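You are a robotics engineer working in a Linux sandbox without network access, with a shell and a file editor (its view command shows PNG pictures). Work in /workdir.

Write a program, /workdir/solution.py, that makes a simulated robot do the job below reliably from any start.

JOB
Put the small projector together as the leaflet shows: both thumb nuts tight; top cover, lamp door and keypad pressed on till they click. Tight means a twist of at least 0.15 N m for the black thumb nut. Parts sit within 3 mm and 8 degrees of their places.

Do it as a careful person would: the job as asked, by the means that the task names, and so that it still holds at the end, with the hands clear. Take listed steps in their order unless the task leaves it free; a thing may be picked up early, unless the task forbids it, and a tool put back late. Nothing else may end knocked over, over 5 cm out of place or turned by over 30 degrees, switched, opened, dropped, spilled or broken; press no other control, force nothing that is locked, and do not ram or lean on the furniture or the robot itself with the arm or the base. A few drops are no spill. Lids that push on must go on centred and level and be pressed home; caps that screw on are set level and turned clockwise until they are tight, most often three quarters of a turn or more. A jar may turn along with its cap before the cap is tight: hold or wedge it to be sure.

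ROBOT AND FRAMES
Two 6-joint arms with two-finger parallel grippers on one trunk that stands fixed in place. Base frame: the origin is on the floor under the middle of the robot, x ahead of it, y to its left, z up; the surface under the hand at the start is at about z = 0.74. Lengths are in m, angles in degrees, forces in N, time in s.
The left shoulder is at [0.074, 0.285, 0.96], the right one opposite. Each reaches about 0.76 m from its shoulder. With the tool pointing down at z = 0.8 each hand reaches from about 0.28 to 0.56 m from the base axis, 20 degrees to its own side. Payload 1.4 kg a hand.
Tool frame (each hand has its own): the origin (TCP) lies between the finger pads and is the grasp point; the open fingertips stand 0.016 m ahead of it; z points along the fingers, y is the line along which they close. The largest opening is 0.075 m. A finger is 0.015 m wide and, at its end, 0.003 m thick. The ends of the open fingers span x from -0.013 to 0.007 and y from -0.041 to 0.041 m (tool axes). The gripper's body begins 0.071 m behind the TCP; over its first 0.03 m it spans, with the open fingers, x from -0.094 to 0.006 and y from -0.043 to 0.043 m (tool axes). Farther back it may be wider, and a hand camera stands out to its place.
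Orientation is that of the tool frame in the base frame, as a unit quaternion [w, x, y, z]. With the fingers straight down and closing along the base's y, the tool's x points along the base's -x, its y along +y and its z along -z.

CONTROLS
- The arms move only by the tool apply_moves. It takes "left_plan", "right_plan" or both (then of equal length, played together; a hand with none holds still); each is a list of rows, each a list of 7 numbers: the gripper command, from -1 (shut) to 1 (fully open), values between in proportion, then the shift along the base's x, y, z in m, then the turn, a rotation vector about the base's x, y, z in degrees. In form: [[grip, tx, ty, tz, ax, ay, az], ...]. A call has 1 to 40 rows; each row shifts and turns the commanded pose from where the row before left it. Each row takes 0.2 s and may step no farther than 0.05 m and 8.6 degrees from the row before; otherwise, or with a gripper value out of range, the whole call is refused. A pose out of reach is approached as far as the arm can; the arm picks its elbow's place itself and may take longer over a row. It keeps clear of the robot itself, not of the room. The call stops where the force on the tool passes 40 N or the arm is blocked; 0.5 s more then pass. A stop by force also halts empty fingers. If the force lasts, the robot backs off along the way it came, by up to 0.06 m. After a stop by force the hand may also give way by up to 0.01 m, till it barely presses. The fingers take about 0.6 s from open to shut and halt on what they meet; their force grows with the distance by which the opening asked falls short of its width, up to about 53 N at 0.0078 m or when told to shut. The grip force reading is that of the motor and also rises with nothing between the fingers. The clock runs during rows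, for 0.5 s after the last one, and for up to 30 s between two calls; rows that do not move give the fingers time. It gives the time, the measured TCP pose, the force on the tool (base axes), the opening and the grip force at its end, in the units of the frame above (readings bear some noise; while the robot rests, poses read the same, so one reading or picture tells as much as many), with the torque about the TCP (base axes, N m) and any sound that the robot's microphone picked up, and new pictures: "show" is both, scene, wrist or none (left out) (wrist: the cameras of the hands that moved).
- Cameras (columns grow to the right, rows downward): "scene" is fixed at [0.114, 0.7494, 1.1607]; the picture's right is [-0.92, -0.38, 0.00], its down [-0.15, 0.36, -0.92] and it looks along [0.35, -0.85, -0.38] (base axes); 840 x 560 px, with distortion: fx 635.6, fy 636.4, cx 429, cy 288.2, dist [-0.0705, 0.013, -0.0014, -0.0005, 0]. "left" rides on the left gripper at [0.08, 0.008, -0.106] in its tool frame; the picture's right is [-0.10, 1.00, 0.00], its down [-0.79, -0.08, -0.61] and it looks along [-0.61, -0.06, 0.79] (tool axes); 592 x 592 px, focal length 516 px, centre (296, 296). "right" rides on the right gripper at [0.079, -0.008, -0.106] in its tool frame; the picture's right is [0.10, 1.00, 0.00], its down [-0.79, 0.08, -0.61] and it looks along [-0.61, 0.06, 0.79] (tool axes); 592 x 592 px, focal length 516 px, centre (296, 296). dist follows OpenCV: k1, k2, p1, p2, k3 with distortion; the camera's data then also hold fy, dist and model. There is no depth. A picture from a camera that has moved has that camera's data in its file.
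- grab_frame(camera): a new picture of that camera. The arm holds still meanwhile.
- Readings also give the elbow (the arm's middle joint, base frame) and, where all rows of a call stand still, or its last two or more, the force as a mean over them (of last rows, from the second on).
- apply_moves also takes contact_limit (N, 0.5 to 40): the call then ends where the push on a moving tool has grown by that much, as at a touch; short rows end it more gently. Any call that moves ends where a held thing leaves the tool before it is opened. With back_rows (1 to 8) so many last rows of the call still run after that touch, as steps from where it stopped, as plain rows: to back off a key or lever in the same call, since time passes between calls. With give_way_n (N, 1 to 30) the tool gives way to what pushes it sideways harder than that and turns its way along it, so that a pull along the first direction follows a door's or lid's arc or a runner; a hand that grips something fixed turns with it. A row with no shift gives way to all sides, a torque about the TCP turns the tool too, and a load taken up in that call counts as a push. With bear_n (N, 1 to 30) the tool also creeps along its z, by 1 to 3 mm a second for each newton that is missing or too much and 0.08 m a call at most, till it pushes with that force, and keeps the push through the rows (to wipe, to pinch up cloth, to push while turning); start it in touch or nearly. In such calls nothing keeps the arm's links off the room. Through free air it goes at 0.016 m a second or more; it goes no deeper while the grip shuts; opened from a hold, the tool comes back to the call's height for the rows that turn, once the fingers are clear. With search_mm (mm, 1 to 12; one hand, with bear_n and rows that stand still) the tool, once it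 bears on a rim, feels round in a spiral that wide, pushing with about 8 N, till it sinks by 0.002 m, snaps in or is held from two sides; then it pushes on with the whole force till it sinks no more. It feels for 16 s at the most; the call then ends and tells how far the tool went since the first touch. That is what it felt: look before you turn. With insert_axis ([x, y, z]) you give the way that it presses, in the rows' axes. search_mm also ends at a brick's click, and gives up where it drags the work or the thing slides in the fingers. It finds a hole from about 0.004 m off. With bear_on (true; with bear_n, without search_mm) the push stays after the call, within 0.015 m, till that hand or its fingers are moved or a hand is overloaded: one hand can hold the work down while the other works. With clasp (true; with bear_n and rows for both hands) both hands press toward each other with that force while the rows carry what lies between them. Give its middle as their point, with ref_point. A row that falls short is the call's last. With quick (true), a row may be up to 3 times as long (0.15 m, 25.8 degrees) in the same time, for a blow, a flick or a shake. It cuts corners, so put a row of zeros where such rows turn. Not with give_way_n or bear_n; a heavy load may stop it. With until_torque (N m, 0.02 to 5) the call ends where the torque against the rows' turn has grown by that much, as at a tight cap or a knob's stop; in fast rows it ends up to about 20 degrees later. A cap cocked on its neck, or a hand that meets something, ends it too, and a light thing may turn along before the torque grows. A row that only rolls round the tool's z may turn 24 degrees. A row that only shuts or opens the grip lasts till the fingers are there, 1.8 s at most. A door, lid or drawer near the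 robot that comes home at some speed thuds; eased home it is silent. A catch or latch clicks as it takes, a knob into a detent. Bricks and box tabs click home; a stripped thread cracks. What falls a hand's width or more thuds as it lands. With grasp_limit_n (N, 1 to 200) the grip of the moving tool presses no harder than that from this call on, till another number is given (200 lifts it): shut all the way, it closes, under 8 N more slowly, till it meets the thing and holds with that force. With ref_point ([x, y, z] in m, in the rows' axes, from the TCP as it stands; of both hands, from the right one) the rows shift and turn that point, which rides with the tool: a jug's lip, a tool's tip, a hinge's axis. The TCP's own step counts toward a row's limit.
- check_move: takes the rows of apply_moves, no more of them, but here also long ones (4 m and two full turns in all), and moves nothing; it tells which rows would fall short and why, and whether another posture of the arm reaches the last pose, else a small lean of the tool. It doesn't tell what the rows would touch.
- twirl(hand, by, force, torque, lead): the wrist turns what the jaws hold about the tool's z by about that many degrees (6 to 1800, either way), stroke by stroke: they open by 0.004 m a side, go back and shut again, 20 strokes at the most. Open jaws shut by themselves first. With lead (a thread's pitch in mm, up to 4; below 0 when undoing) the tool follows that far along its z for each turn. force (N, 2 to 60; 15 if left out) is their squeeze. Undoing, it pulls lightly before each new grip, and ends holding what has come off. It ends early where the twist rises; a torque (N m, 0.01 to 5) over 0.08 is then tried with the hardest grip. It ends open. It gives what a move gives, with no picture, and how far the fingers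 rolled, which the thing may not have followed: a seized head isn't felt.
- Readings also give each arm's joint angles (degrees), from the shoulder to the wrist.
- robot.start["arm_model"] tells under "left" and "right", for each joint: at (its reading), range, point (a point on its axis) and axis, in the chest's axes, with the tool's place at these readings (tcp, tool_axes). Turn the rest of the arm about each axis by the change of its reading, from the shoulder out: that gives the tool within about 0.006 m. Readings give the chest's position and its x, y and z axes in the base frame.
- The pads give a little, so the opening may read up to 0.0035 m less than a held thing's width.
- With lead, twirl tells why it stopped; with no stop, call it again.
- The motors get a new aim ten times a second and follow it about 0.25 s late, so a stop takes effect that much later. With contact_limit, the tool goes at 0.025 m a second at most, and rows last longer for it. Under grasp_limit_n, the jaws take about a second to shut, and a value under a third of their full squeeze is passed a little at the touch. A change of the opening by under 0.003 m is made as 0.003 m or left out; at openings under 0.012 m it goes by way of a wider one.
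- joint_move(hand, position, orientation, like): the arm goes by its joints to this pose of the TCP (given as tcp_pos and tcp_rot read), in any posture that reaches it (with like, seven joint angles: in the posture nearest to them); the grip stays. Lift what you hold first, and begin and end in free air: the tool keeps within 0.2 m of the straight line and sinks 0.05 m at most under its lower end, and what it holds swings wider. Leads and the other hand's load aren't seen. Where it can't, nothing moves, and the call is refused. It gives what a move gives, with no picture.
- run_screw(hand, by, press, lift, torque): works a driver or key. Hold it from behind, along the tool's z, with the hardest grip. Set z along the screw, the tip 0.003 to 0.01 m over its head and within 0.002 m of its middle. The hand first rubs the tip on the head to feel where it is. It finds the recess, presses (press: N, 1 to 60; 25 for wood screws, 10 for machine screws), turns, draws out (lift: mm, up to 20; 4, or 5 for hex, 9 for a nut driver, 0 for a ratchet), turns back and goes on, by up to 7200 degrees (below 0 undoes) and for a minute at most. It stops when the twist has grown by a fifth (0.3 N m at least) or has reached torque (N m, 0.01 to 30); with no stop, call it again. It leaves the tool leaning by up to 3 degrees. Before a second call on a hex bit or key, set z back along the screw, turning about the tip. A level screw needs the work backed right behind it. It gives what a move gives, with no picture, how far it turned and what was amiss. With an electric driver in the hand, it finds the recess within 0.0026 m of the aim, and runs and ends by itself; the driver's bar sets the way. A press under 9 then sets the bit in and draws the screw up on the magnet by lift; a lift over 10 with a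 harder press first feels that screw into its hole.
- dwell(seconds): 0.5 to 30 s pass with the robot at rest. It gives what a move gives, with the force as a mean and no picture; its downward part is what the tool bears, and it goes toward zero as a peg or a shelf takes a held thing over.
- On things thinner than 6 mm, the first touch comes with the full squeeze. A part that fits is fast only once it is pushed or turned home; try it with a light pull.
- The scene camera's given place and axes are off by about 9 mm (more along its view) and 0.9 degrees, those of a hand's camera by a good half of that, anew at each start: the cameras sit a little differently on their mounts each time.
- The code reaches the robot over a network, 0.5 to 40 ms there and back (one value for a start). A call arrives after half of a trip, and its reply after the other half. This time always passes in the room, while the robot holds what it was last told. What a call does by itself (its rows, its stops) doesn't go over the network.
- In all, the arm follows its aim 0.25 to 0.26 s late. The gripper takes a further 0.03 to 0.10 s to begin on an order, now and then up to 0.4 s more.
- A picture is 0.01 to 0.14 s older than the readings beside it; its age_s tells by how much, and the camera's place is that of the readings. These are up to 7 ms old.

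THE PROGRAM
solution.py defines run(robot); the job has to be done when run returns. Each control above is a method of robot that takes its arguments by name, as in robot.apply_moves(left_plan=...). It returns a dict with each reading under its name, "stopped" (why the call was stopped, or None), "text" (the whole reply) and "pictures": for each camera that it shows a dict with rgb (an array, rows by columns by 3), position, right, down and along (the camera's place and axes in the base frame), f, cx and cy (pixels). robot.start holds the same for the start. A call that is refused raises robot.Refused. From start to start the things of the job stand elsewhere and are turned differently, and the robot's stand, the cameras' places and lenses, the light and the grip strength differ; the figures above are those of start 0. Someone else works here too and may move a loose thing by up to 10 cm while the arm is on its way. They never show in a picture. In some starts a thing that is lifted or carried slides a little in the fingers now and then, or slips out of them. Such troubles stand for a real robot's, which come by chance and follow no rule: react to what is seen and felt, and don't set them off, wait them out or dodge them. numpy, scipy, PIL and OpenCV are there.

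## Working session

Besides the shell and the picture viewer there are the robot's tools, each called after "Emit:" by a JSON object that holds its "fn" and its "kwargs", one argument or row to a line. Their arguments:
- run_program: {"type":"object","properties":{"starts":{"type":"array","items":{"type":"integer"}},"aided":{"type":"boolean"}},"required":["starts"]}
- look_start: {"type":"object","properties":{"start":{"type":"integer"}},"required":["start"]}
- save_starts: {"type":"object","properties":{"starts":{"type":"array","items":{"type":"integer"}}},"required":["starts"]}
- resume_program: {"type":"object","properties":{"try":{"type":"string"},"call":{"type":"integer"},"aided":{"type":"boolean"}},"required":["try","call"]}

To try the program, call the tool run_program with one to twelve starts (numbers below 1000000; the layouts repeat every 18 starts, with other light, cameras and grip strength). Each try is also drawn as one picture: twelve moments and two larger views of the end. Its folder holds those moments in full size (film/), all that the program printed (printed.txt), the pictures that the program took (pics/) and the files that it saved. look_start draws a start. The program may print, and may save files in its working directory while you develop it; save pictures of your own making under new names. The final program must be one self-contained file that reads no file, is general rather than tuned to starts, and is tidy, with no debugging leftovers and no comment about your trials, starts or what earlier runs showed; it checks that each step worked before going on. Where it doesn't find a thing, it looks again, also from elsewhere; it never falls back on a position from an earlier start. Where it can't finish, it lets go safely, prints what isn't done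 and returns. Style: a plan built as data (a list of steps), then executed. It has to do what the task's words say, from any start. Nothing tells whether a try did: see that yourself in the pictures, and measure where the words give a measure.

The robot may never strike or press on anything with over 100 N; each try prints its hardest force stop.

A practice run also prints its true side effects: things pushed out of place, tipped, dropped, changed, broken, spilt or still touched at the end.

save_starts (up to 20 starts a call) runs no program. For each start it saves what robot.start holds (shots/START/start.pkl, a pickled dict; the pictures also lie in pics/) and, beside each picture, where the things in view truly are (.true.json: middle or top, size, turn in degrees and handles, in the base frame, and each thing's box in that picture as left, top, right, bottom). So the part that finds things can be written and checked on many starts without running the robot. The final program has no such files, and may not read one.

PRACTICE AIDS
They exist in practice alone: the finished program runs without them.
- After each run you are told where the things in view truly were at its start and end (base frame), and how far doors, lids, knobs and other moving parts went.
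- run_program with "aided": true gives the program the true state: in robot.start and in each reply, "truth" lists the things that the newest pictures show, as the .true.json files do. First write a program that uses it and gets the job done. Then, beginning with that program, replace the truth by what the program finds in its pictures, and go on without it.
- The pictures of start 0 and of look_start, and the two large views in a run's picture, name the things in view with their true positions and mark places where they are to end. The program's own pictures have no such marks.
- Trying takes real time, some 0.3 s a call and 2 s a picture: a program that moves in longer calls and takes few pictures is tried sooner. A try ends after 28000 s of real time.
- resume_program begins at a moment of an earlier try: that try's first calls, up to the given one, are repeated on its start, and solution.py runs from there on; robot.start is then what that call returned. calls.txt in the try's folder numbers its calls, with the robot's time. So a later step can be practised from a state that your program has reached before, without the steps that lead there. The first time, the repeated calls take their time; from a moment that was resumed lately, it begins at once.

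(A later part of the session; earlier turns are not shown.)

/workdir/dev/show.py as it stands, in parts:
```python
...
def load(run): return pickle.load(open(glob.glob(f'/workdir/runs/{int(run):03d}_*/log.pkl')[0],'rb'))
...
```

```bash
cd /workdir; cat dev/trace.py dev/aided.py dev/e8.py dev/e13.py dev/dry.py dev/lay.py dev/show.py dev/vis.py dev/all.py mk.sh mkr.sh
```

```text
# ======== development instrumentation
import pickle,time,traceback,os,io
np.set_printoptions(precision=1,suppress=True,linewidth=200)
DEV=dict(log=[],t=0.0,truth={},pic=0,verbose=False,t0=time.time())
def say(*a): print(f"{DEV['t']:6.1f}",*a)
def extra(o): return {k:v for k,v in o.items() if not k.startswith('stopped in') and not any(k.startswith(p) for p in('left_','right_','chest','truth','pictures','text','time_s')) and 'allow a turn' not in k and v}
class Proxy:
    def __init__(s,r): s._r=r; s.start=r.start
    def __getattr__(s,n):
        f=getattr(s._r,n)
        def call(**k):
            o=f(**k); DEV['t']=o.get('time_s',DEV['t'])
            if n=='grab_frame': DEV['truth']=o.get('truth')
            elif extra(o): say('      !',n,{a:b for a,b in k.items() if 'plan' not in a},extra(o))
            return o
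        return call
def wrap_(cls,name,before=None,after=None):
    f=getattr(cls,name)
    def g(self,*a,**k):
        c=before(self,*a,**k) if before else None
        r=f(self,*a,**k)
        if after: after(self,r,c,*a,**k)
        return r
    setattr(cls,name,g)
_obs=Map.observe
def observe_(self,view,thing,slack=None):
    T=thing.T; f=_obs(self,view,thing,slack); d=twist(f.T,T)
    if f.count>=25 and (DEV['verbose'] or not thing.fitted): view.__dict__.setdefault('notes',[]).append(f"{thing.name}{'' if slack is None else '~'} {f.share:.2f}/{f.count}"+(f" s{f.surprise:.0f}" if f.surprise>8 else '')+(f" d{length(d[:3]):.1f},{length(d[3:]):.1f}")+('' if f.good else ' REJ'))
    return f
Map.observe=observe_
def snap(job,arm,view):
    DEV['log'].append(dict(t=DEV['t'],hand=arm.hand,jpg=cv2.imencode('.jpg',np.clip(view.raw,0,255).astype(np.uint8),[1,96])[1],f=view.f,centre=view.centre,cam=view.camera,tool=arm.T,opening=arm.opening,things={t.name:t.T for t in job.world.known()},truth=DEV['truth'],held=arm.held and arm.held.name))
def after_see(job,r,c,arm,*w):
    snap(job,arm,job.view); say(f"    see#{len(DEV['log'])-1}",' | '.join(getattr(job.view,'notes',[])))
wrap_(Job,'see',after=after_see)
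wrap_(Arm,'settle',before=lambda a,*x,**k:DEV['t'],after=lambda a,r,c,T,*x,**k:say('    settled',a.miss(T),'%.0fs'%(DEV['t']-c)))
wrap_(Arm,'descend',after=lambda a,r,c,T,*x,**k:say('    descended',a.miss(T)))
wrap_(Arm,'set_grip',after=lambda a,r,c,o,**k:o==0 and say('    closed %.1f'%(a.opening*1000),a.reply[a.hand+'_grasp_force']))
wrap_(Job,'pick',before=lambda j,a,t,g,s:say('  PICK',t.name,a.hand,'at',s[:2,3]*1000,'tilt %.0f w %.0f'%(tilt_of(s@g.G),g.width*1000)))
wrap_(Job,'set_down',before=lambda j,a,T:say('  SET',a.held.name,T[:2,3]*1000,round(yaw_of(T))))
wrap_(Job,'insert',before=lambda j,a,S:say('  INSERT',a.held.name))
wrap_(Job,'feel_in',after=lambda j,r,c,a,goal,*e:say('    felt',r,twist(a.T,goal(0)),a.reply[a.hand+'_contact_force']))
def after_seated(j,r,c,t,rest):
    S=min(copies(t.sort,rest),key=lambda S:gap_between(t.local,S)[1]); say('    seated' if r else '    NOT SEATED',twist(t.local,S))
wrap_(Job,'is_seated',after=after_seated)
def after_play(a,r,c,path,*x,**k): DEV.setdefault('moves',[]).append(dict(t=DEV['t'],side=a.side,before=c,aim=a.aim,prev=([c[0]]*2+[x for x in path if np.ndim(x)])[-2],read=a.read,F=a.reply[a.hand+'_contact_force'],M=a.reply[a.hand+'_wrist_torque'],why=r,held=a.held and a.held.name,opening=a.opening))
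wrap_(Arm,'play',before=lambda a,*x,**k:(a.aim,a.read),after=after_play)
wrap_(Map,'could_be_at',after=lambda w,r,c,t,h,S:say('    could be',r,w.relation(t,h,S)[0],np.sqrt(np.diag(w.relation(t,h,S)[2]))))
wrap_(Job,'stir',after=lambda j,r,c,a,T,*x:say('    stirred',twist(a.T,T),a.force))
wrap_(Job,'stroke',after=lambda j,r,c,a,at,*x:say('    stroke',r,twist(a.T,at(r[0])),a.force,a.torque,'%.1f'%(a.opening*1000)))
wrap_(Job,'snug_up',after=lambda j,r,c,a,*x:say('    snug',r,a.torque))
def dump(job,path,step):
    w=job.world; name=lambda p:None if p is None else p.name if isinstance(p,Thing) else [h for h in SIDES if w.eyes[h] is p][0]
    pickle.dump(dict(step=step,t=DEV['t'],P=w.P,bare=job.bench.bare,working=job.working and job.working.hand,
        eyes={h:(e.numbers,e.fingers,e.viewed,e.mount) for h,e in w.eyes.items()},
        things={n:(name(t.parent),{k:v for k,v in t.__dict__.items() if k not in('parent','kind','shape','slot')}) for n,t in w.things.items()},
        arms={h:(a.aim,a.bias,a.grip,a.gain,a.held and a.held.name,a.read,a.opening) for h,a in job.arms.items()}),open(path,'wb'))
def restore(robot,blob):
    d=pickle.loads(blob); job=Job.__new__(Job); st=robot.start
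    fake={'pictures':{h:dict(position=[0,0,0],right=[1,0,0],down=[0,1,0],along=[0,0,1]) for h in SIDES}}
    for h in SIDES:
        R=d['arms'][h][5]; q=Rotation.from_matrix(R[:3,:3]).as_quat(); fake.update({h+'_tcp_pos':R[:3,3],h+'_tcp_rot':[q[3],*q[:3]],h+'_opening':d['arms'][h][6],h+'_contact_force':[0,0,0],h+'_wrist_torque':[0,0,0]})
    robot.start=fake; Job.__init__(job,robot); w=job.world; w.P=d['P']; job.bench.bare=d['bare']; job.working=job.arms.get(d['working']); DEV['t']=d['t']
    for h,v in d['eyes'].items(): e=w.eyes[h]; e.numbers,e.fingers,e.viewed,e.mount=v; e.set_reading(job.arms[h].read)
    for n,(p,v) in d['things'].items(): w[n].__dict__.update(v); w[n].parent=None if p is None else w.eyes[p] if p in SIDES else w[p]
    for h,v in d['arms'].items(): a=job.arms[h]; a.aim,a.bias,a.grip,a.gain=v[:4]; a.held=v[4] and w[v[4]]
    return job,d['step']
def finish():
    pickle.dump(DEV['log'],open('log.pkl','wb')); pickle.dump(DEV.get('moves'),open('moves.pkl','wb')); print('real %.0f s, cpu %.0f s'%(time.time()-DEV['t0'],time.process_time()))
TN={'case':'projector bottom case','cover':'projector top cover','holder':'slotted module holder','wheel':'colour wheel cassette','optics':'optical unit','fan':'exhaust fan','lamp':'lamp cartridge','ballast':'ballast card','blower':'lamp blower','mains':'mains board','filter':'pleated filter','speaker':'small loudspeaker','spacer':'board spacer','video':'video board','nut':'black thumb nut','keypad':'keypad','door':'lamp door'}
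def true_pose(k,t):
    T=flat(*t['centre'][:2],t['foot_top_z'][0],t['yaw'])
    return T@flat(0,0.0185,0) if k=='optics' else T
def detect_truth(job):
    w=job.world
    for t in DEV['truth'] or []:
        k=[k for k,n in TN.items() if n==t['name']]
        if not k: continue
        k=k[0]; T=true_pose(k,t); mine=[x for x in w.things.values() if x.sort==k]
        if any(x.known and (len(mine)==1 or gap_between(x.T,T)[0]<.015) for x in mine): continue
        x=[x for x in mine if not x.known]
        if x: w.put(x[0],T,np.array([1,1,.2,.1,.1,.7])); say('   truth',x[0].name,t['centre'],t['size'],t['yaw'],t['tilt'],t['foot_top_z'])
def mark_bench(job,view):
    g=job.bench.points.reshape(-1,2); px=view.project(np.c_[g,np.full(len(g),BENCH)]); ok=view.inside(px,2)&(carry(inv(view.camera),np.c_[g,np.full(len(g),BENCH)])[:,2]>.05)
    r,gr,b=view.rgb[px[ok,1].astype(int),px[ok,0].astype(int)].T
    job.bench.bare.reshape(-1)[np.flatnonzero(ok)[(gr>60)&(r<.87*gr)&(r>.5*gr)&(b>1.15*gr)&(b<1.6*gr)]]=1
def survey(job):
    for h in('left','right'):
        a=job.arms[h]; job.park(a)
    for h in('left','right'):
        a=job.arms[h]; v=a.look(); s,a.eye.fingers=a.find_fingers(v); job.world.aim(v); detect_truth(job)
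    job.robot.grab_frame(camera='scene'); detect_truth(job)
    for side in(1,-1):
        for x,y in((.3,.5),(.5,.5),(.68,.45),(.68,.15),(.5,.15),(.32,.15)):
            a=job.look_at(np.array([x,y*side,BENCH]))
            if a: job.see(a); detect_truth(job); mark_bench(job,job.view)
    job.bench.bare|=job.bench.covered([(t.shape,t.T) for t in job.world.known()])
    say('missing',[t.name for t in job.world.things.values() if not t.known]); cv2.imwrite('bench.png',job.bench.bare[::-1,::-1]*255)
def find_(job,thing):
    for p in (thing.last[:3,3],):
        a=job.look_at(p,.3); job.see(a); detect_truth(job)
    if not thing.known: job.robot.grab_frame(camera='scene'); detect_truth(job)
    if not thing.known: raise RuntimeError('lost '+thing.name)
Job.find=find_
def report(job):
    tr=job.robot.grab_frame(camera='scene')['truth']; c=[true_pose('case',t) for t in tr if t['name']==TN['case']]
    for t in tr:
        k=[k for k,n in TN.items() if n==t['name']]
        if c and k and gap_between(true_pose(k[0],t),c[0])[0]<.13: L=inv(c[0])@true_pose(k[0],t); print('   TRUE',k[0],L[:3,3]*1000,round(yaw_of(L)),t['tilt'],t['size'])
def steps(job,plan,first=0):
    for i,(f,*a) in list(enumerate(plan))[first:]:
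        say('STEP',i,f,a); dump(job,f'state{i}.pkl',i); job.shunned=[]
        for n in range(10):
            try:
                if getattr(job,f)(*a): break
            except Trouble as e:
                say('  TROUBLE',e); job.recover()
                if isinstance(e,Lost): t=e.thing; t.last=t.T; t.local=None; t.parent=None
        else: raise RuntimeError('gave up')
    dump(job,f'state{len(plan)}.pkl',len(plan))
def run(robot):
    robot=Proxy(robot); job=Job(robot)
    try:
        survey(job)
        steps(job,[('place_case',)]+[('fit',n) for n in list(SEATS)[:12]])
    except Exception: traceback.print_exc(file=__import__('sys').stdout)
    finally: report(job); finish()
def nuts_truth(job):
    tr=job.robot.grab_frame(camera='scene')['truth']; c=[t for t in tr if t['name']==TN['case']]
    say('   T case',[(t['centre'][:2],t['yaw']) for t in c],[(t['name'][-5:],t['centre'],t['yaw'],t['tilt'],t['foot_top_z']) for t in tr if t['name'] in(TN['nut'],TN['cover'],TN['door'],TN['keypad']) and t['centre'][2]>.77])
def show(arm,tag,T):
    h=arm.hand; say(tag,twist(arm.T,T),arm.reply[h+'_contact_force'],arm.reply[h+'_wrist_torque'])
def press(job,thing,spot,top=30):
    yaws=np.arange(0,360,15); opts=[]
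    for arm in job.arms.values():
        for tilt in(0,10,20,30):
            for yaw in yaws:
                G=upright_grip(spot,yaw,tilt,0,0).G; opts.append((float(strain(arm,thing.T@G))+((tilt-20*(thing.name=='door'))/15)**2+.5*(arm is not job.working),arm,G))
    c,arm,G=min(opts,key=lambda o:o[0]); job.use(arm); say('  PRESS',thing.name,arm.hand,'tilt %.0f'%tilt_of(G),joints_of(arm.side,thing.T@G))
    arm.travel(raised(thing.T@G,.03)); job.see(arm,thing); arm.set_grip(0.0); arm.settle(raised(thing.T@G,.006),1,3); T=thing.T@G
    for f in range(2,top+1,4):
        why=arm.play([arm.aim_for(T,f)],pace=.3); show(arm,'   push %d'%f,T)
        if why: break
    arm.go(T,pace=.4); show(arm,'   eased',T); job.withdraw(arm); job.see(arm); nuts_truth(job)
def put_on(job,n):
    t=job.world[n]; seat=SEATS[n]; host=job.world[seat.host]; goal=None
    while goal is None: arm,goal=job.hop(t,lambda:copies(t.sort,host.T@seat.S),lambda a,P:seat_cost(a,t.sort,P))
    S=min(copies(t.sort,seat.S),key=lambda S:gap_between(host.T@S,goal)[1]); goal=job.line_up(arm,S); arm.settle(goal(seat.entry+.004),.35,7)
    arm.move([arm.aim_for(goal(seat.entry)),arm.aim_for(goal(.002),3)],pace=.08); show(arm,'  down',goal(0)); nuts_truth(job)
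    job.stir(arm,goal(.002),.005); nuts_truth(job); job.see(arm)
    z=(arm.T-goal(0))[2,3]+.001; arm.go(goal(z)); job.let_go(arm,raised(host.T@S,z),LET_GO,host); say('  rests',twist(t.local,S)); nuts_truth(job)
def run(robot):
    robot=Proxy(robot); job,_=restore(robot,BLOB); w=job.world
    try:
        for a in job.arms.values(): a.resync()
        for n in('spacer 1','spacer 2','video'): w[n].local[2,3]+=.001
        w.put(w['keypad'],flat(.325,.092,BENCH,-96),ON_BENCH); w.put(w['door'],flat(.426,.391,BENCH,148),ON_BENCH)
        for n,spot,k in(('cover',(0,5,COVER_HEIGHT),23),('keypad',(0,0,12.7),24),('door',(0,0,18),25)):
            put_on(job,n); press(job,w[n],spot); dump(job,f'state{k}.pkl',k)
    except Exception: traceback.print_exc(file=__import__('sys').stdout)
    finally: finish()
# planner only: all layouts, perfect execution
exec(open('dev/lay.py').read().split("if __name__")[0])
class FA:
    def __init__(s,h,w): s.hand=h; s.side=SIDES[h]; s.eye=w.eyes[h]
class FJ: pass
def make(s):
    j=FJ(); m=pose([.08,0,-.106],np.array([[0,1,0],[-.79,0,-.61],[-.61,0,.79]]).T); m=pose(m[:3,3],turn(turn_of(m)))
    j.world=w=Map({h:m for h in SIDES}); j.arms={h:FA(h,w) for h in SIDES}; j.bench=Bench()
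    tr=layout(s); P=true_poses(tr)
    for t in tr:
        if t['name']=='exhaust fan' and t['tilt']>45: P['fan']=flat(*t['centre'],t['yaw'])@pose((0,0,0),rx(90))@flat(0,0,-.025)
    for n,T in P.items(): w.put(w[n],T,np.ones(6))
    near=min(P['holder'][0,3]-.075,min(carry(T,w[n].shape.corners)[:,0].min() for n,T in P.items())-.01); g=j.bench.points
    j.bench.bare[(g[...,0]>near)&(g[...,0]<near+.42)&(np.abs(g[...,1])<.7)]=1
    for n,y in(('keypad',0.1),('door',0.35)):
        room=j.bench.room([(t.shape,t.T) for t in w.known()]); d=np.hypot(g[...,0]-near-.05,g[...,1]-y)+9*(room<.05); p=g[np.unravel_index(d.argmin(),d.shape)]
        w.put(w[n],flat(*p,BENCH,37*s),np.ones(6))
    return j
def move(j,t,goals,final,reserved=()):
    out=''
    for hop in range(4):
        r=Route(j,t,goals,final,reserved); arm,g,start,c=r.first_grip()
        if arm is None: return out+' FAIL'
        T,isgoal,c2=r.destination(arm,g); out+=f' {arm.hand[0]}{tilt_of(start@g.G):.0f}' + (f'({c:.1f})' if hop==0 else '')
        j.world.put(t,T,np.ones(6))
        if isgoal or reserved: return out
    return out+' LOOP'
for s in map(int,sys.argv[1:]):
    t0=time.time(); j=make(s); w=j.world; case=w['case']; T=best_case_place(j)
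    print('==',s,'case',case.T[:2,3],round(yaw_of(case.T)),'->',T[:2,3],round(yaw_of(T)),'%.1fs'%(time.time()-t0)); out=[]
    if gap_between(T,case.T)[0]>1e-6:
        for t in w.known(case):
            if in_the_way(t,T): out.append('*'+t.name+move(j,t,copies(t.sort,T@SEATS[t.name].in_case),lambda a,P:seat_cost(a,t.sort,P),seated_scene(T,t.name)))
        out.append('case'+move(j,case,T[None],bench_cost))
    for n,seat in SEATS.items():
        t=w[n]; out.append(n+move(j,t,copies(t.sort,case.T@seat.in_case),lambda a,P:seat_cost(a,t.sort,P))); w.put(t,case.T@seat.in_case,np.ones(6),case); t.fitted=True
    print('  ',' | '.join(out),'%.1fs'%(time.time()-t0),flush=True)
exec(open('dev/all.py').read()); exec(open('dev/aid.py').read())
import json
def layout(s):
    tr={}
    for c in ('scene','left','right'):
        for t in json.load(open(f'shots/{s}/pics/000_{c}.true.json'))['things']: tr[(t['name'],tuple(t['centre']))]=t
    return list(tr.values())
if __name__=='__main__':
    ims=[]
    for s in range(18):
        k=330; im=np.full((int(.72*k),int(1.4*k),3),255,np.uint8)
        px=lambda p:(int((0.7-p[1])*k),int((0.86-p[0])*k))
        for side in(1,-1):
            for r,c in((.49,(0,160,0)),(.57,(0,200,200)),(.675,(0,0,255))): cv2.circle(im,px((.06,.3*side)),int(r*k),c,1,cv2.LINE_AA)
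        for n,T in true_poses(layout(s)).items():
            sh=KINDS[n.split()[0]].shape
            hull=cv2.convexHull(np.array([px(p) for p in carry(T,sh.corners)]))
            cv2.fillConvexPoly(im,hull,{'case':(120,120,120),'cover':(220,200,200),'holder':(200,220,200)}.get(n,(200,100,0))) if n!='holder' else cv2.polylines(im,[hull],True,(0,0,0))
            cv2.putText(im,n[:2],px(T[:3,3]),0,.35,(0,0,0))
        cv2.rectangle(im,(0,0),im.shape[1::-1],(0,0,0)); ims.append(im)
    sheet('v/lay.png',ims,4,list(range(18)))
# show.py run i j k ... : overlays of the believed poses on logged pictures
exec(open('/workdir/dev/all.py').read())
import glob
def load(run): return pickle.load(open(glob.glob(f'/workdir/runs/{int(run):03d}_*/log.pkl')[0],'rb'))
def view_of(l):
    v=View(dict(rgb=cv2.imdecode(l['jpg'],1),f=l['f'],cx=l['centre'][0]+.5,cy=l['centre'][1]+.5),l['cam'],[(gripper_shape(l['opening'],.8),l['tool'])])
    v.raw=cv2.imdecode(l['jpg'],1).astype(np.float32); v.rgb=(v.raw*v.gain).astype(np.float32); v.opponent=(v.rgb@TO_OPPONENT).astype(np.float32); return v
def items_of(l): return {n:(KINDS[n.split()[0]].shape,T) for n,T in l['things'].items()}
if __name__=='__main__':
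    a=[x for x in sys.argv[2:] if x[0]!='-']; o=dict(x[1:].split('=') for x in sys.argv[2:] if x[0]=='-')
    L=load(sys.argv[1]); ims=[]; box_=eval(o.get('box','(0,0,592,440)'))
    for i in a:
        l=L[int(i.rstrip('r'))]; ims.append(overlay(view_of(l),[] if i[-1]=='r' else list(items_of(l).values()),box_=box_,zoom=float(o.get('z',1.3))))
    sheet('/workdir/v/s.jpg',ims,int(o.get('c',2)),a)
import pickle,sys,time
np.set_printoptions(precision=2,suppress=True,linewidth=170)
def camT(pic): return pose(pic['position'],Rotation.from_matrix(np.array([pic['right'],pic['down'],pic['along']]).T).as_matrix())
def overlay(view,items,others=(),crop=True,zoom=2,pad=25,flip=True,box_=None,size=None,gamma=0.8):
    im=(255*np.clip(view.rgb/255,0,1)**gamma).astype(np.uint8)[:,:,::-1]
    os_=[Outline(view,s,T,[o for o in list(others)+list(items) if o[1] is not T],most=3000) for s,T in items]
    pts=np.vstack([o.spots for o in os_]+[np.zeros((0,2))])
    lo=np.zeros(2,int);hi=np.array(view.size)
    if crop and len(pts): lo=np.maximum(pts.min(0)-pad,0).astype(int);hi=np.minimum(pts.max(0)+pad,view.size).astype(int)
    if box_ is not None: lo,hi=np.array(box_[:2]),np.array(box_[2:])
    if size: zoom=size/max(hi-lo)
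    im=cv2.resize(im[lo[1]:hi[1],lo[0]:hi[0]],None,fx=zoom,fy=zoom,interpolation=cv2.INTER_CUBIC)
    for o in os_:
        if not len(o): continue
        o.search(4); m=np.abs(o.found)+9*(o.quality<0.15); m=m.min(1)
        for p,mm in zip(o.spots,m):
            cv2.circle(im,tuple(int(v) for v in ((p-lo+0.5)*zoom-0.5)*16),14,(0,255,0) if mm<0.8 else (0,255,255) if mm<1.8 else (0,0,255),-1,cv2.LINE_AA,4)
    return im[::-1,::-1].copy() if flip else im
def sheet(path,ims,cols,labels=None):
    H=max(i.shape[0] for i in ims);W=max(i.shape[1] for i in ims)
    ims=[cv2.copyMakeBorder(i,0,H-i.shape[0],0,W-i.shape[1],0) for i in ims]
    for i,l in zip(ims,labels or []): cv2.putText(i,str(l),(4,16),0,0.5,(255,0,255),2)
    while len(ims)%cols: ims.append(np.zeros_like(ims[0]))
    cv2.imwrite(path,np.vstack([np.hstack(ims[i:i+cols]) for i in range(0,len(ims),cols)]))
def refine(build,params,free,obs,rounds=3,reach=6,sd=2.0,others=lambda i:(),each=False):
    """obs: list of [view,T,prior,expected]; fits params (dict) and poses together"""
    p0=dict(params)
    for r in range(rounds):
        n=len(free)
        H=np.zeros((n+6*len(obs),)*2);data=[]
        for i,(view,T,prior,exp) in enumerate(obs):
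            if i==0 or each:
                bb=(lambda p:build(p,i)) if each else build
                shape=bb(params); dv=[(bb({**params,k:params[k]+0.01}).corners-shape.corners)/0.01 for k in free]
            o=Outline(view,shape,T,others(i),most=2500); o.search(reach if r<rounds-1 else 3)
            D=np.zeros((len(o),3,n))
            for si in np.unique(o.solid):
                m=o.solid==si; a=shape.starts[si]; c=shape.solids[si].corners
                X=np.c_[c-c.mean(0),np.ones(len(c))]; W=np.c_[o.points[m]-c.mean(0),np.ones(m.sum())]@np.linalg.pinv(X)
                for j in range(n): D[m,:,j]=W@dv[j][a:a+len(c)]
            data.append((o,o.points.copy(),D))
        dp=np.zeros(n)
        for spread in ((3,2,2,1.5,1) if r<rounds-1 else (1.5,1,1)):
            H[:]=0;g=np.zeros(len(H))
            for i,((view,T,prior,exp),(o,P,D)) in enumerate(zip(obs,data)):
                o.points=P+D@dp; R=view.camera[:3,:3]
                miss,w,seen,sl=o.misses(inv(view.camera)@T,spread); sl=sl@R.T
                J=np.c_[np.einsum('nc,ncj->nj',sl@T[:3,:3],D),sl/1000,np.radians(np.cross(carry(view.camera,seen)-T[:3,3],sl))]
                ix=np.r_[0:n,n+6*i:n+6*i+6]; H[np.ix_(ix,ix)]+=(J.T*w)@J; g[ix]+=(J.T*w)@miss
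                jx=ix[n:]; H[np.ix_(jx,jx)]+=prior; g[jx]-=prior@twist(T,exp)
            H[range(n),range(n)]+=1/sd**2; g[:n]-=(np.array([params[k]-p0[k] for k in free])+dp)/sd**2
            x=np.linalg.solve(H,g); dp+=x[:n]
            for i,ob in enumerate(obs): ob[1]=twisted(ob[1],x[n+6*i:n+6*i+6])
        params={**params,**{k:params[k]+dp[j] for j,k in enumerate(free)}}
    s=np.sqrt(np.diag(np.linalg.inv(H)))[:n]
    print('  '.join(f'{k}={params[k]:.2f}'+(f'({s[j]:.1f})' if s[j]>0.1 else '') for j,k in enumerate(free)))
    return params
import glob
for f in sorted(glob.glob('/workdir/src/*.py'))+['/workdir/dev/vis.py']: exec(compile(open(f).read(),f,'exec'))
def quat_R(q): return Rotation.from_quat([q[1],q[2],q[3],q[0]]).as_matrix()
#!/bin/sh
cd /workdir; cat src/*.py "$@" > solution.py; python -c "import ast;ast.parse(open('solution.py').read())"
#!/bin/sh
# mkr.sh run state files... : build with an embedded state; prints the call to resume from
cd /workdir; R=$(ls -d runs/$(printf %03d $1)_*); S=$R/state$2.pkl; shift; shift
python - $S $R <<'P'
import sys,base64,zlib,pickle
b=open(sys.argv[1],'rb').read(); t=pickle.loads(b)['t']
open('/tmp/blob.py','w').write(f"\nimport base64,zlib\nBLOB=zlib.decompress(base64.b64decode({base64.b64encode(zlib.compress(b))!r}))\n")
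L=[l.split() for l in open(sys.argv[2]+'/calls.txt')]; print(sys.argv[2],'t',t,[l for l in L if abs(float(l[1])-t)<0.7])
P
./mk.sh /tmp/blob.py "$@"
```

```bash
cd /workdir; python dev/show.py 11 0r 1r 2r 3r 4r 5r 6r 7r 8r 9r 10r 11r -z=0.75 -c=4 -box='(0,0,592,592)'; head -40 runs/011_start10/printed.txt | cut -c1-220; cat dev/aid.py; cat layouts.txt | head -30
```

```text
   5.5    truth case [0.445, -0.05, 0.764] [0.21, 0.15, 0.048] -90.0 0 [0.74, 0.788]
   5.5    truth optics [0.444, -0.214, 0.761] [0.056, 0.083, 0.043] -88.0 0 [0.74, 0.783]
   5.5    truth wheel [0.331, -0.294, 0.771] [0.044, 0.008, 0.046] 0.0 0 [0.748, 0.794]
   5.5    truth lamp [0.568, -0.22, 0.764] [0.046, 0.046, 0.048] 42.0 0 [0.74, 0.788]
   5.5    truth fan [0.305, -0.457, 0.765] [0.05, 0.015, 0.05] -8.0 0 [0.74, 0.79]
   5.5    truth blower [0.318, -0.109, 0.748] [0.046, 0.046, 0.016] -55.0 0 [0.74, 0.756]
   5.5    truth ballast [0.474, -0.324, 0.758] [0.056, 0.012, 0.036] 32.0 0 [0.74, 0.776]
   5.5    truth mains [0.414, -0.52, 0.752] [0.08, 0.05, 0.024] 99.0 0 [0.74, 0.763]
   5.5    truth speaker [0.563, -0.328, 0.755] [0.036, 0.012, 0.03] -65.0 0 [0.74, 0.77]
   5.5    truth filter [0.33, -0.21, 0.769] [0.05, 0.01, 0.042] 0.0 0 [0.748, 0.79]
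   5.5    truth video [0.579, -0.006, 0.748] [0.12, 0.044, 0.016] 85.0 0 [0.74, 0.756]
   5.5    truth spacer 1 [0.387, 0.088, 0.752] [0.012, 0.012, 0.024] 98.0 0 [0.74, 0.764]
   5.5    truth spacer 2 [0.369, 0.167, 0.752] [0.012, 0.012, 0.024] -121.0 0 [0.74, 0.764]
   5.5    truth nut 1 [0.323, 0.031, 0.749] [0.023, 0.023, 0.018] 172.0 0 [0.74, 0.758]
   5.5    truth nut 2 [0.347, 0.307, 0.749] [0.023, 0.023, 0.018] 65.0 0 [0.74, 0.758]
   5.5    truth cover [0.542, 0.188, 0.761] [0.21, 0.15, 0.043] 85.0 0 [0.74, 0.783]
   8.3     see#0 
  11.4     see#1 
  13.2     see#2 cover 0.69/59 d7.5,1.5
  15.5     see#3 cover 0.95/530 d8.9,1.0 | video 0.90/406 d0.3,0.3
  17.5     see#4 case 0.90/900 d3.5,0.2 | cover 0.97/591 d0.3,0.2 | video 0.95/303 d0.1,0.0 | spacer 1 1.00/85 d0.3,0.0
  19.5     see#5 case 0.91/381 d4.9,0.2 | cover 1.00/227 d1.3,0.2 | blower 1.00/280 d0.7,0.1 | nut 1 0.99/49 d0.6,0.0 | nut 2 0.97/138 d1.0,0.1 | spacer 1 1.00/83 d0.1,0.0 | spacer 2 1.00/86 d0.8,0.0
  24.6     see#6 mains 0.82/664 d27.3,3.7 | fan 1.00/266 d1.2,0.5 | ballast 0.95/75 d2.1,0.4 | wheel 0.73/102 d2.0,0.3
  26.8     see#7 mains 0.80/721 d6.4,0.9 | ballast 0.92/165 d0.6,0.5 | speaker 0.95/242 d1.1,0.2
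  28.7     see#8 
  30.9     see#9 video 0.93/372 d6.5,0.4 | lamp 0.89/239 s12 d4.1,0.7
  32.8     see#10 case 0.94/900 d6.5,0.5 | cover 0.96/154 d0.6,0.1 | video 0.96/335 d0.6,0.0 | optics 0.74/640 d1.0,0.1 | lamp 0.99/554 s10 d2.3,0.3 | ballast 0.83/169 d1.3,0.2 | speaker 1.00/66 d1.0,0.3
  34.9     see#11 case 0.96/900 d3.4,0.3 | optics 0.92/328 d0.5,0.2 | blower 0.89/538 d0.9,0.1 | filter 0.74/194 d0.3,0.3 | wheel 0.85/345 d0.9,0.2 | nut 1 0.98/44 d0.4,0.1
  34.9 missing ['holder', 'keypad', 'door']
  34.9 STEP 0 place_case []
  34.9   PICK optics right at [ 462.8 -213.8] tilt -0 w 56
  40.2     see#12 case 0.85/820 d1.6,0.2 | video 0.89/27 d0.1,0.0 | optics 0.64/682 d0.6,0.3 | lamp 0.95/585 d0.7,0.1 | ballast 0.99/49 d0.5,0.1
  45.0     settled [-0.4  0.3 -0.1 -0.1 -0.2 -0.3] 5s
  46.9     descended [ 0.9  1.5  1.4 -0.1 -0.4 -0.3]
  48.4     closed 56.0 27.9
  49.2     see#13 optics 0.53/723 d1.7,0.6 | case 0.66/365 d2.0,0.2 | lamp 1.00/110 d1.1,0.1
  49.2   SET optics [ 508. -396.] -60
  53.3     see#14 optics 0.67/735 d0.2,0.2 | ballast 0.88/428 d2.2,0.3 | speaker 0.99/143 d0.8,0.1
  55.0     settled [ 1.5 -1.1 -2.9 -0.2 -0.2 -0.1] 2s
  56.9     descended [ 1.1 -0.6 -1.4 -0.1 -0.1 -0. ]
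import pickle,time
np.set_printoptions(precision=2,suppress=True,linewidth=170)
TN={'case':'projector bottom case','cover':'projector top cover','holder':'slotted module holder','wheel':'colour wheel cassette','optics':'optical unit','fan':'exhaust fan','lamp':'lamp cartridge','ballast':'ballast card','blower':'lamp blower','mains':'mains board','filter':'pleated filter','speaker':'small loudspeaker','spacer':'board spacer','video':'video board','nut':'black thumb nut','keypad':'keypad','door':'lamp door'}
def true_poses(truth):
    out={}
    for k,n in TN.items():
        c=[t for t in truth if t['name']==n]
        for i,t in enumerate(c):
            T=flat(*t['centre'][:2],t['foot_top_z'][0],t['yaw'])
            if k=='optics': T=T@flat(0,0.0185,0)
            out[k+(f' {i+1}' if k in('nut','spacer') else '')]=T
    if 'holder' not in out and 'wheel' in out and abs(out['wheel'][2,3]-.748)<.001: out['holder']=raised(out['wheel'],-0.008)
    return out
def begin(robot):
    st=robot.start
    world=Map({h:inv(tool_pose(st,h))@camera_pose(st['pictures'][h]) for h in SIDES})
    arms={h:Arm(robot,h,world) for h in SIDES}
    for n,T in true_poses(st['truth']).items(): world.put(world[n],T,np.array([1,1,.2,.1,.1,.7]))
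    return world,arms
def extra(o): return {k:v for k,v in o.items() if not any(k.startswith(p) for p in('left_','right_','chest','truth','pictures','text','time_s')) and 'allow a turn' not in k and v}
START 0 [0.2697, 0.0316, 0.9595] [0.2876, -0.1703, 1.0176] [0.114  0.7494 1.1607] [ 0.3533 -0.8527 -0.3848] [-0.0, -0.0001, 0.9599]
    projector bottom case [0.421, -0.072, 0.764] -96.0 [0.74, 0.788] {}
    optical unit [0.386, -0.263, 0.761] 63.0 [0.74, 0.783] {}
    colour wheel cassette [0.275, -0.355, 0.771] 0.0 [0.748, 0.794] {}
    lamp cartridge [0.458, -0.535, 0.764] 36.0 [0.74, 0.788] {}
    exhaust fan [0.565, -0.481, 0.765] -16.0 [0.74, 0.79] {}
    lamp blower [0.558, -0.351, 0.748] 33.0 [0.74, 0.756] {}
    ballast card [0.303, -0.2, 0.758] -75.0 [0.74, 0.776] {}
    mains board [0.432, -0.411, 0.752] 102.0 [0.74, 0.763] {}
    small loudspeaker [0.499, -0.239, 0.755] 51.0 [0.74, 0.77] {}
    pleated filter [0.275, -0.271, 0.769] 0.0 [0.748, 0.79] {}
    video board [0.316, 0.122, 0.748] -92.0 [0.74, 0.756] {}
    board spacer [0.57, -0.13, 0.752] -97.0 [0.74, 0.764] {}
    board spacer [0.307, -0.001, 0.752] -175.0 [0.74, 0.764] {}
    black thumb nut [0.539, -0.036, 0.749] -8.0 [0.74, 0.758] {}
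    black thumb nut [0.29, 0.217, 0.749] -119.0 [0.74, 0.758] {}
    projector top cover [0.451, 0.198, 0.761] 81.0 [0.74, 0.783] {}
START 1 [0.29, 0.1653, 0.9927] [0.3194, -0.0991, 0.9581] [0.3369 0.9934 1.0784] [ 0.4312 -0.8664 -0.2517] [0.0001, -0.0, 0.9599]
    projector bottom case [0.685, 0.088, 0.764] -107.0 [0.74, 0.788] {}
    optical unit [0.619, -0.088, 0.761] -85.0 [0.74, 0.783] {}
    colour wheel cassette [0.474, -0.106, 0.771] 3.0 [0.748, 0.794] {}
    lamp cartridge [0.64, -0.369, 0.764] 122.0 [0.74, 0.788] {}
    exhaust fan [0.727, -0.098, 0.765] 117.0 [0.74, 0.79] {}
    lamp blower [0.543, -0.357, 0.748] 70.0 [0.74, 0.756] {}
    ballast card [0.582, -0.25, 0.758] 68.0 [0.74, 0.776] {}
    mains board [0.668, -0.231, 0.752] -6.0 [0.74, 0.763] {}
    small loudspeaker [0.534, 0.1, 0.755] 141.0 [0.74, 0.77] {}
    pleated filter [0.47, -0.022, 0.769] 3.0 [0.748, 0.79] {}
    video board [0.533, 0.298, 0.748] -96.0 [0.74, 0.756] {}
    board spacer [0.505, 0.141, 0.752] 110.0 [0.74, 0.764] {}
```

View /workdir/v/s.jpg

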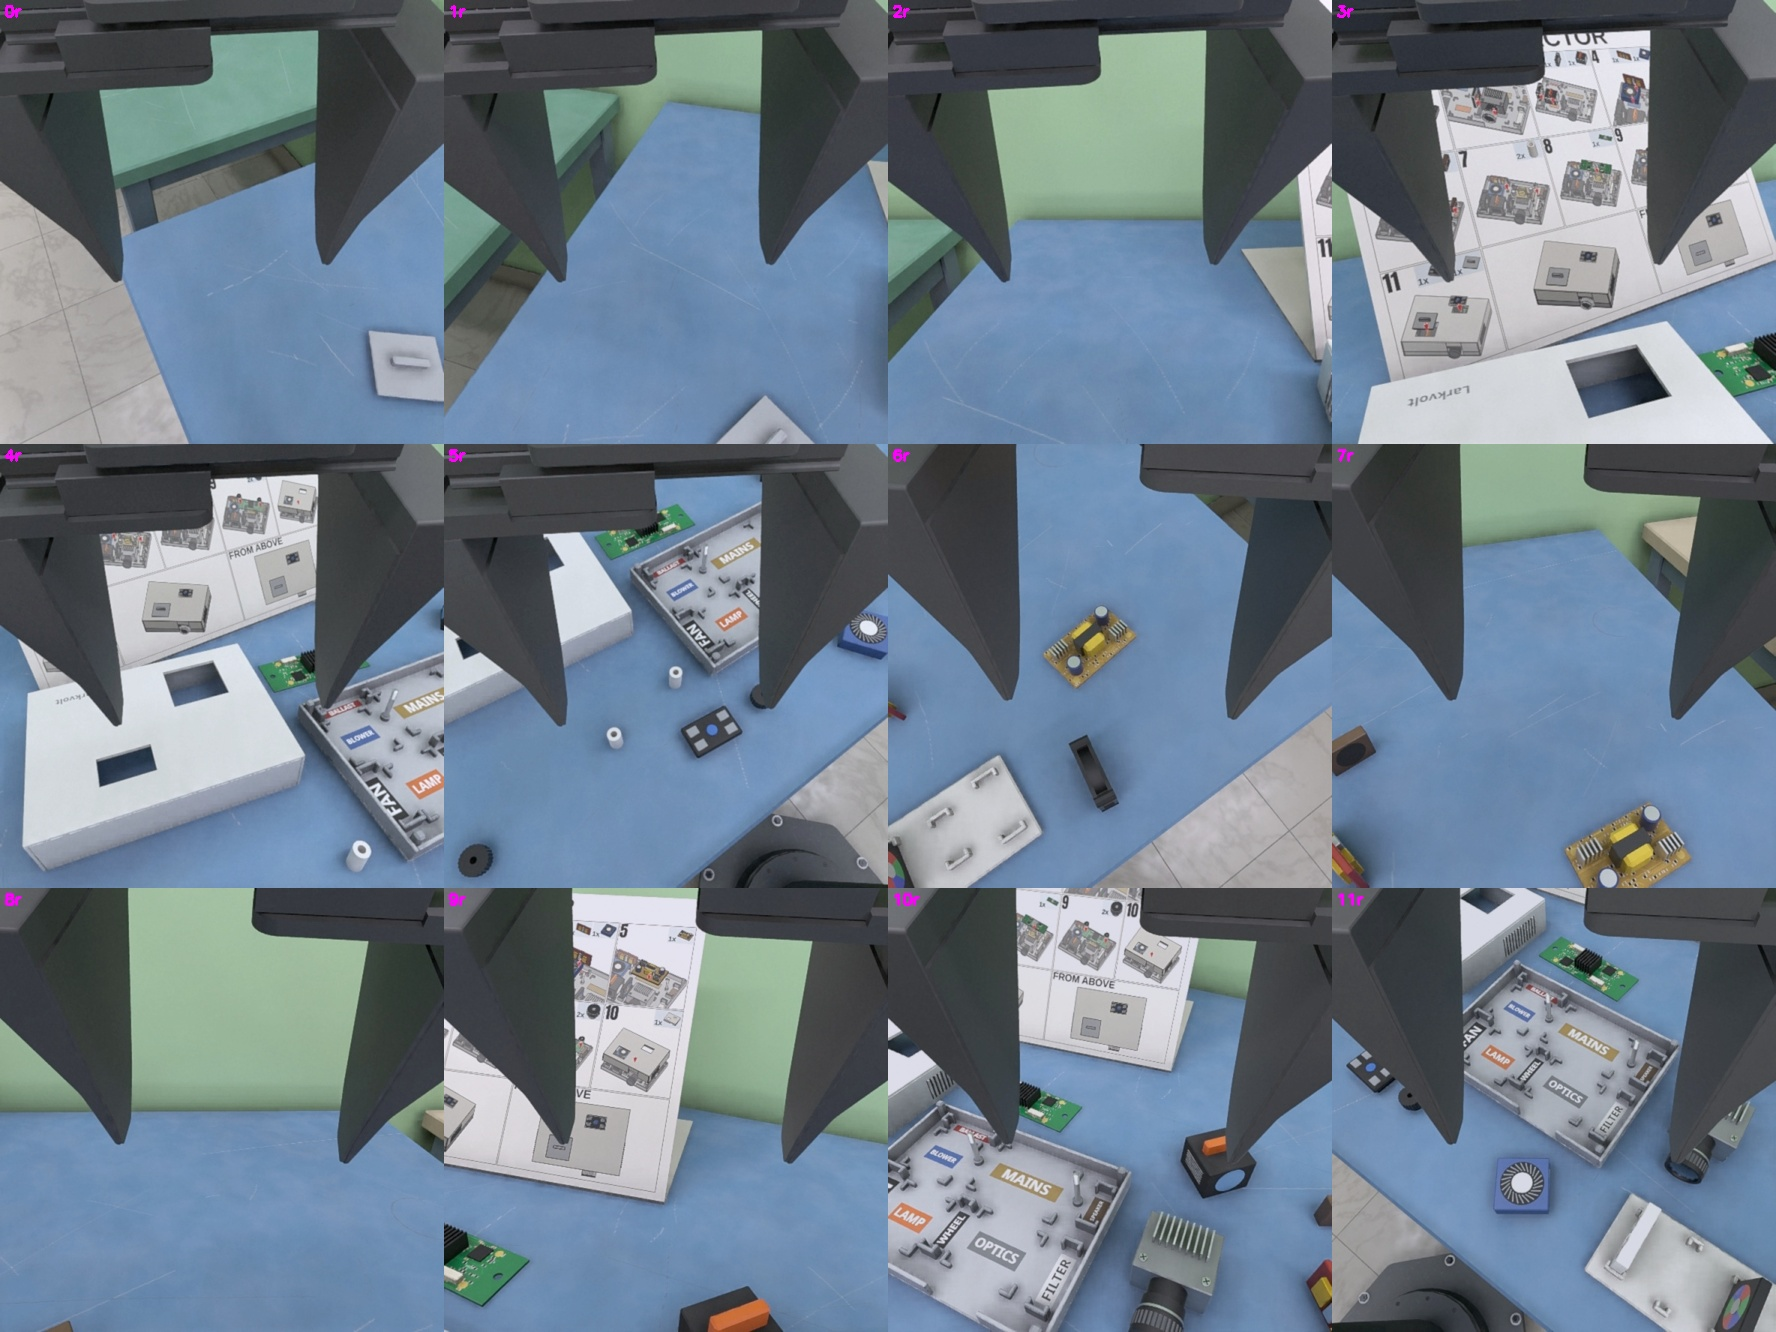

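```bash
cd /workdir; python - <<'P'
import cv2,numpy as np,json
ims=[cv2.imread(f'shots/{s}/pics/000_scene.png') for s in (0,1,3,6,9,14)]
cv2.imwrite('v/s.jpg',np.vstack([np.hstack(ims[i:i+2]) for i in (0,2,4)]))
d=json.load(open('shots/0/pics/000_scene.true.json')); print(d.keys()); print([t['name'] for t in d['things']]); print(d['things'][0])
import glob
names=set()
for f in glob.glob('shots/*/pics/*.true.json'): names|={t['name'] for t in json.load(open(f))['things']}
print(names)
P
tail -5 runs/011_start10/printed.txt; ls runs/011_start10
```

```text
dict_keys(['time_s', 'things'])
['projector bottom case', 'optical unit', 'colour wheel cassette', 'lamp cartridge', 'exhaust fan', 'lamp blower', 'ballast card', 'mains board', 'small loudspeaker', 'pleated filter', 'video board', 'board spacer', 'board spacer', 'black thumb nut', 'black thumb nut', 'projector top cover']
{'name': 'projector bottom case', 'centre': [0.421, -0.072, 0.764], 'size': [0.21, 0.15, 0.048], 'yaw': -96.0, 'tilt': 0, 'foot_top_z': [0.74, 0.788], 'box': [381, 279, 529, 364]}
{'colour wheel cassette', 'mains board', 'board spacer', 'projector top cover', 'ballast card', 'black thumb nut', 'lamp cartridge', 'small loudspeaker', 'projector bottom case', 'video board', 'lamp blower', 'optical unit', 'exhaust fan', 'pleated filter'}
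   TRUE filter [ 88.3 -29.    8. ] 89 0 [0.05, 0.01, 0.042]
   TRUE video [20.5 35.5 38. ] -180 0 [0.12, 0.044, 0.016]
   TRUE spacer [-31.   36.4  14. ] 63 0 [0.012, 0.012, 0.024]
   TRUE spacer [73.  36.4 14. ] 121 0 [0.012, 0.012, 0.024]
real 616 s, cpu 31 s
bench.png
calls.txt
film
film.png
log.pkl
pics
printed.txt
solution.py
state0.pkl
state1.pkl
state10.pkl
state11.pkl
state12.pkl
state13.pkl
state2.pkl
state3.pkl
state4.pkl
state5.pkl
state6.pkl
state7.pkl
state8.pkl
state9.pkl
```

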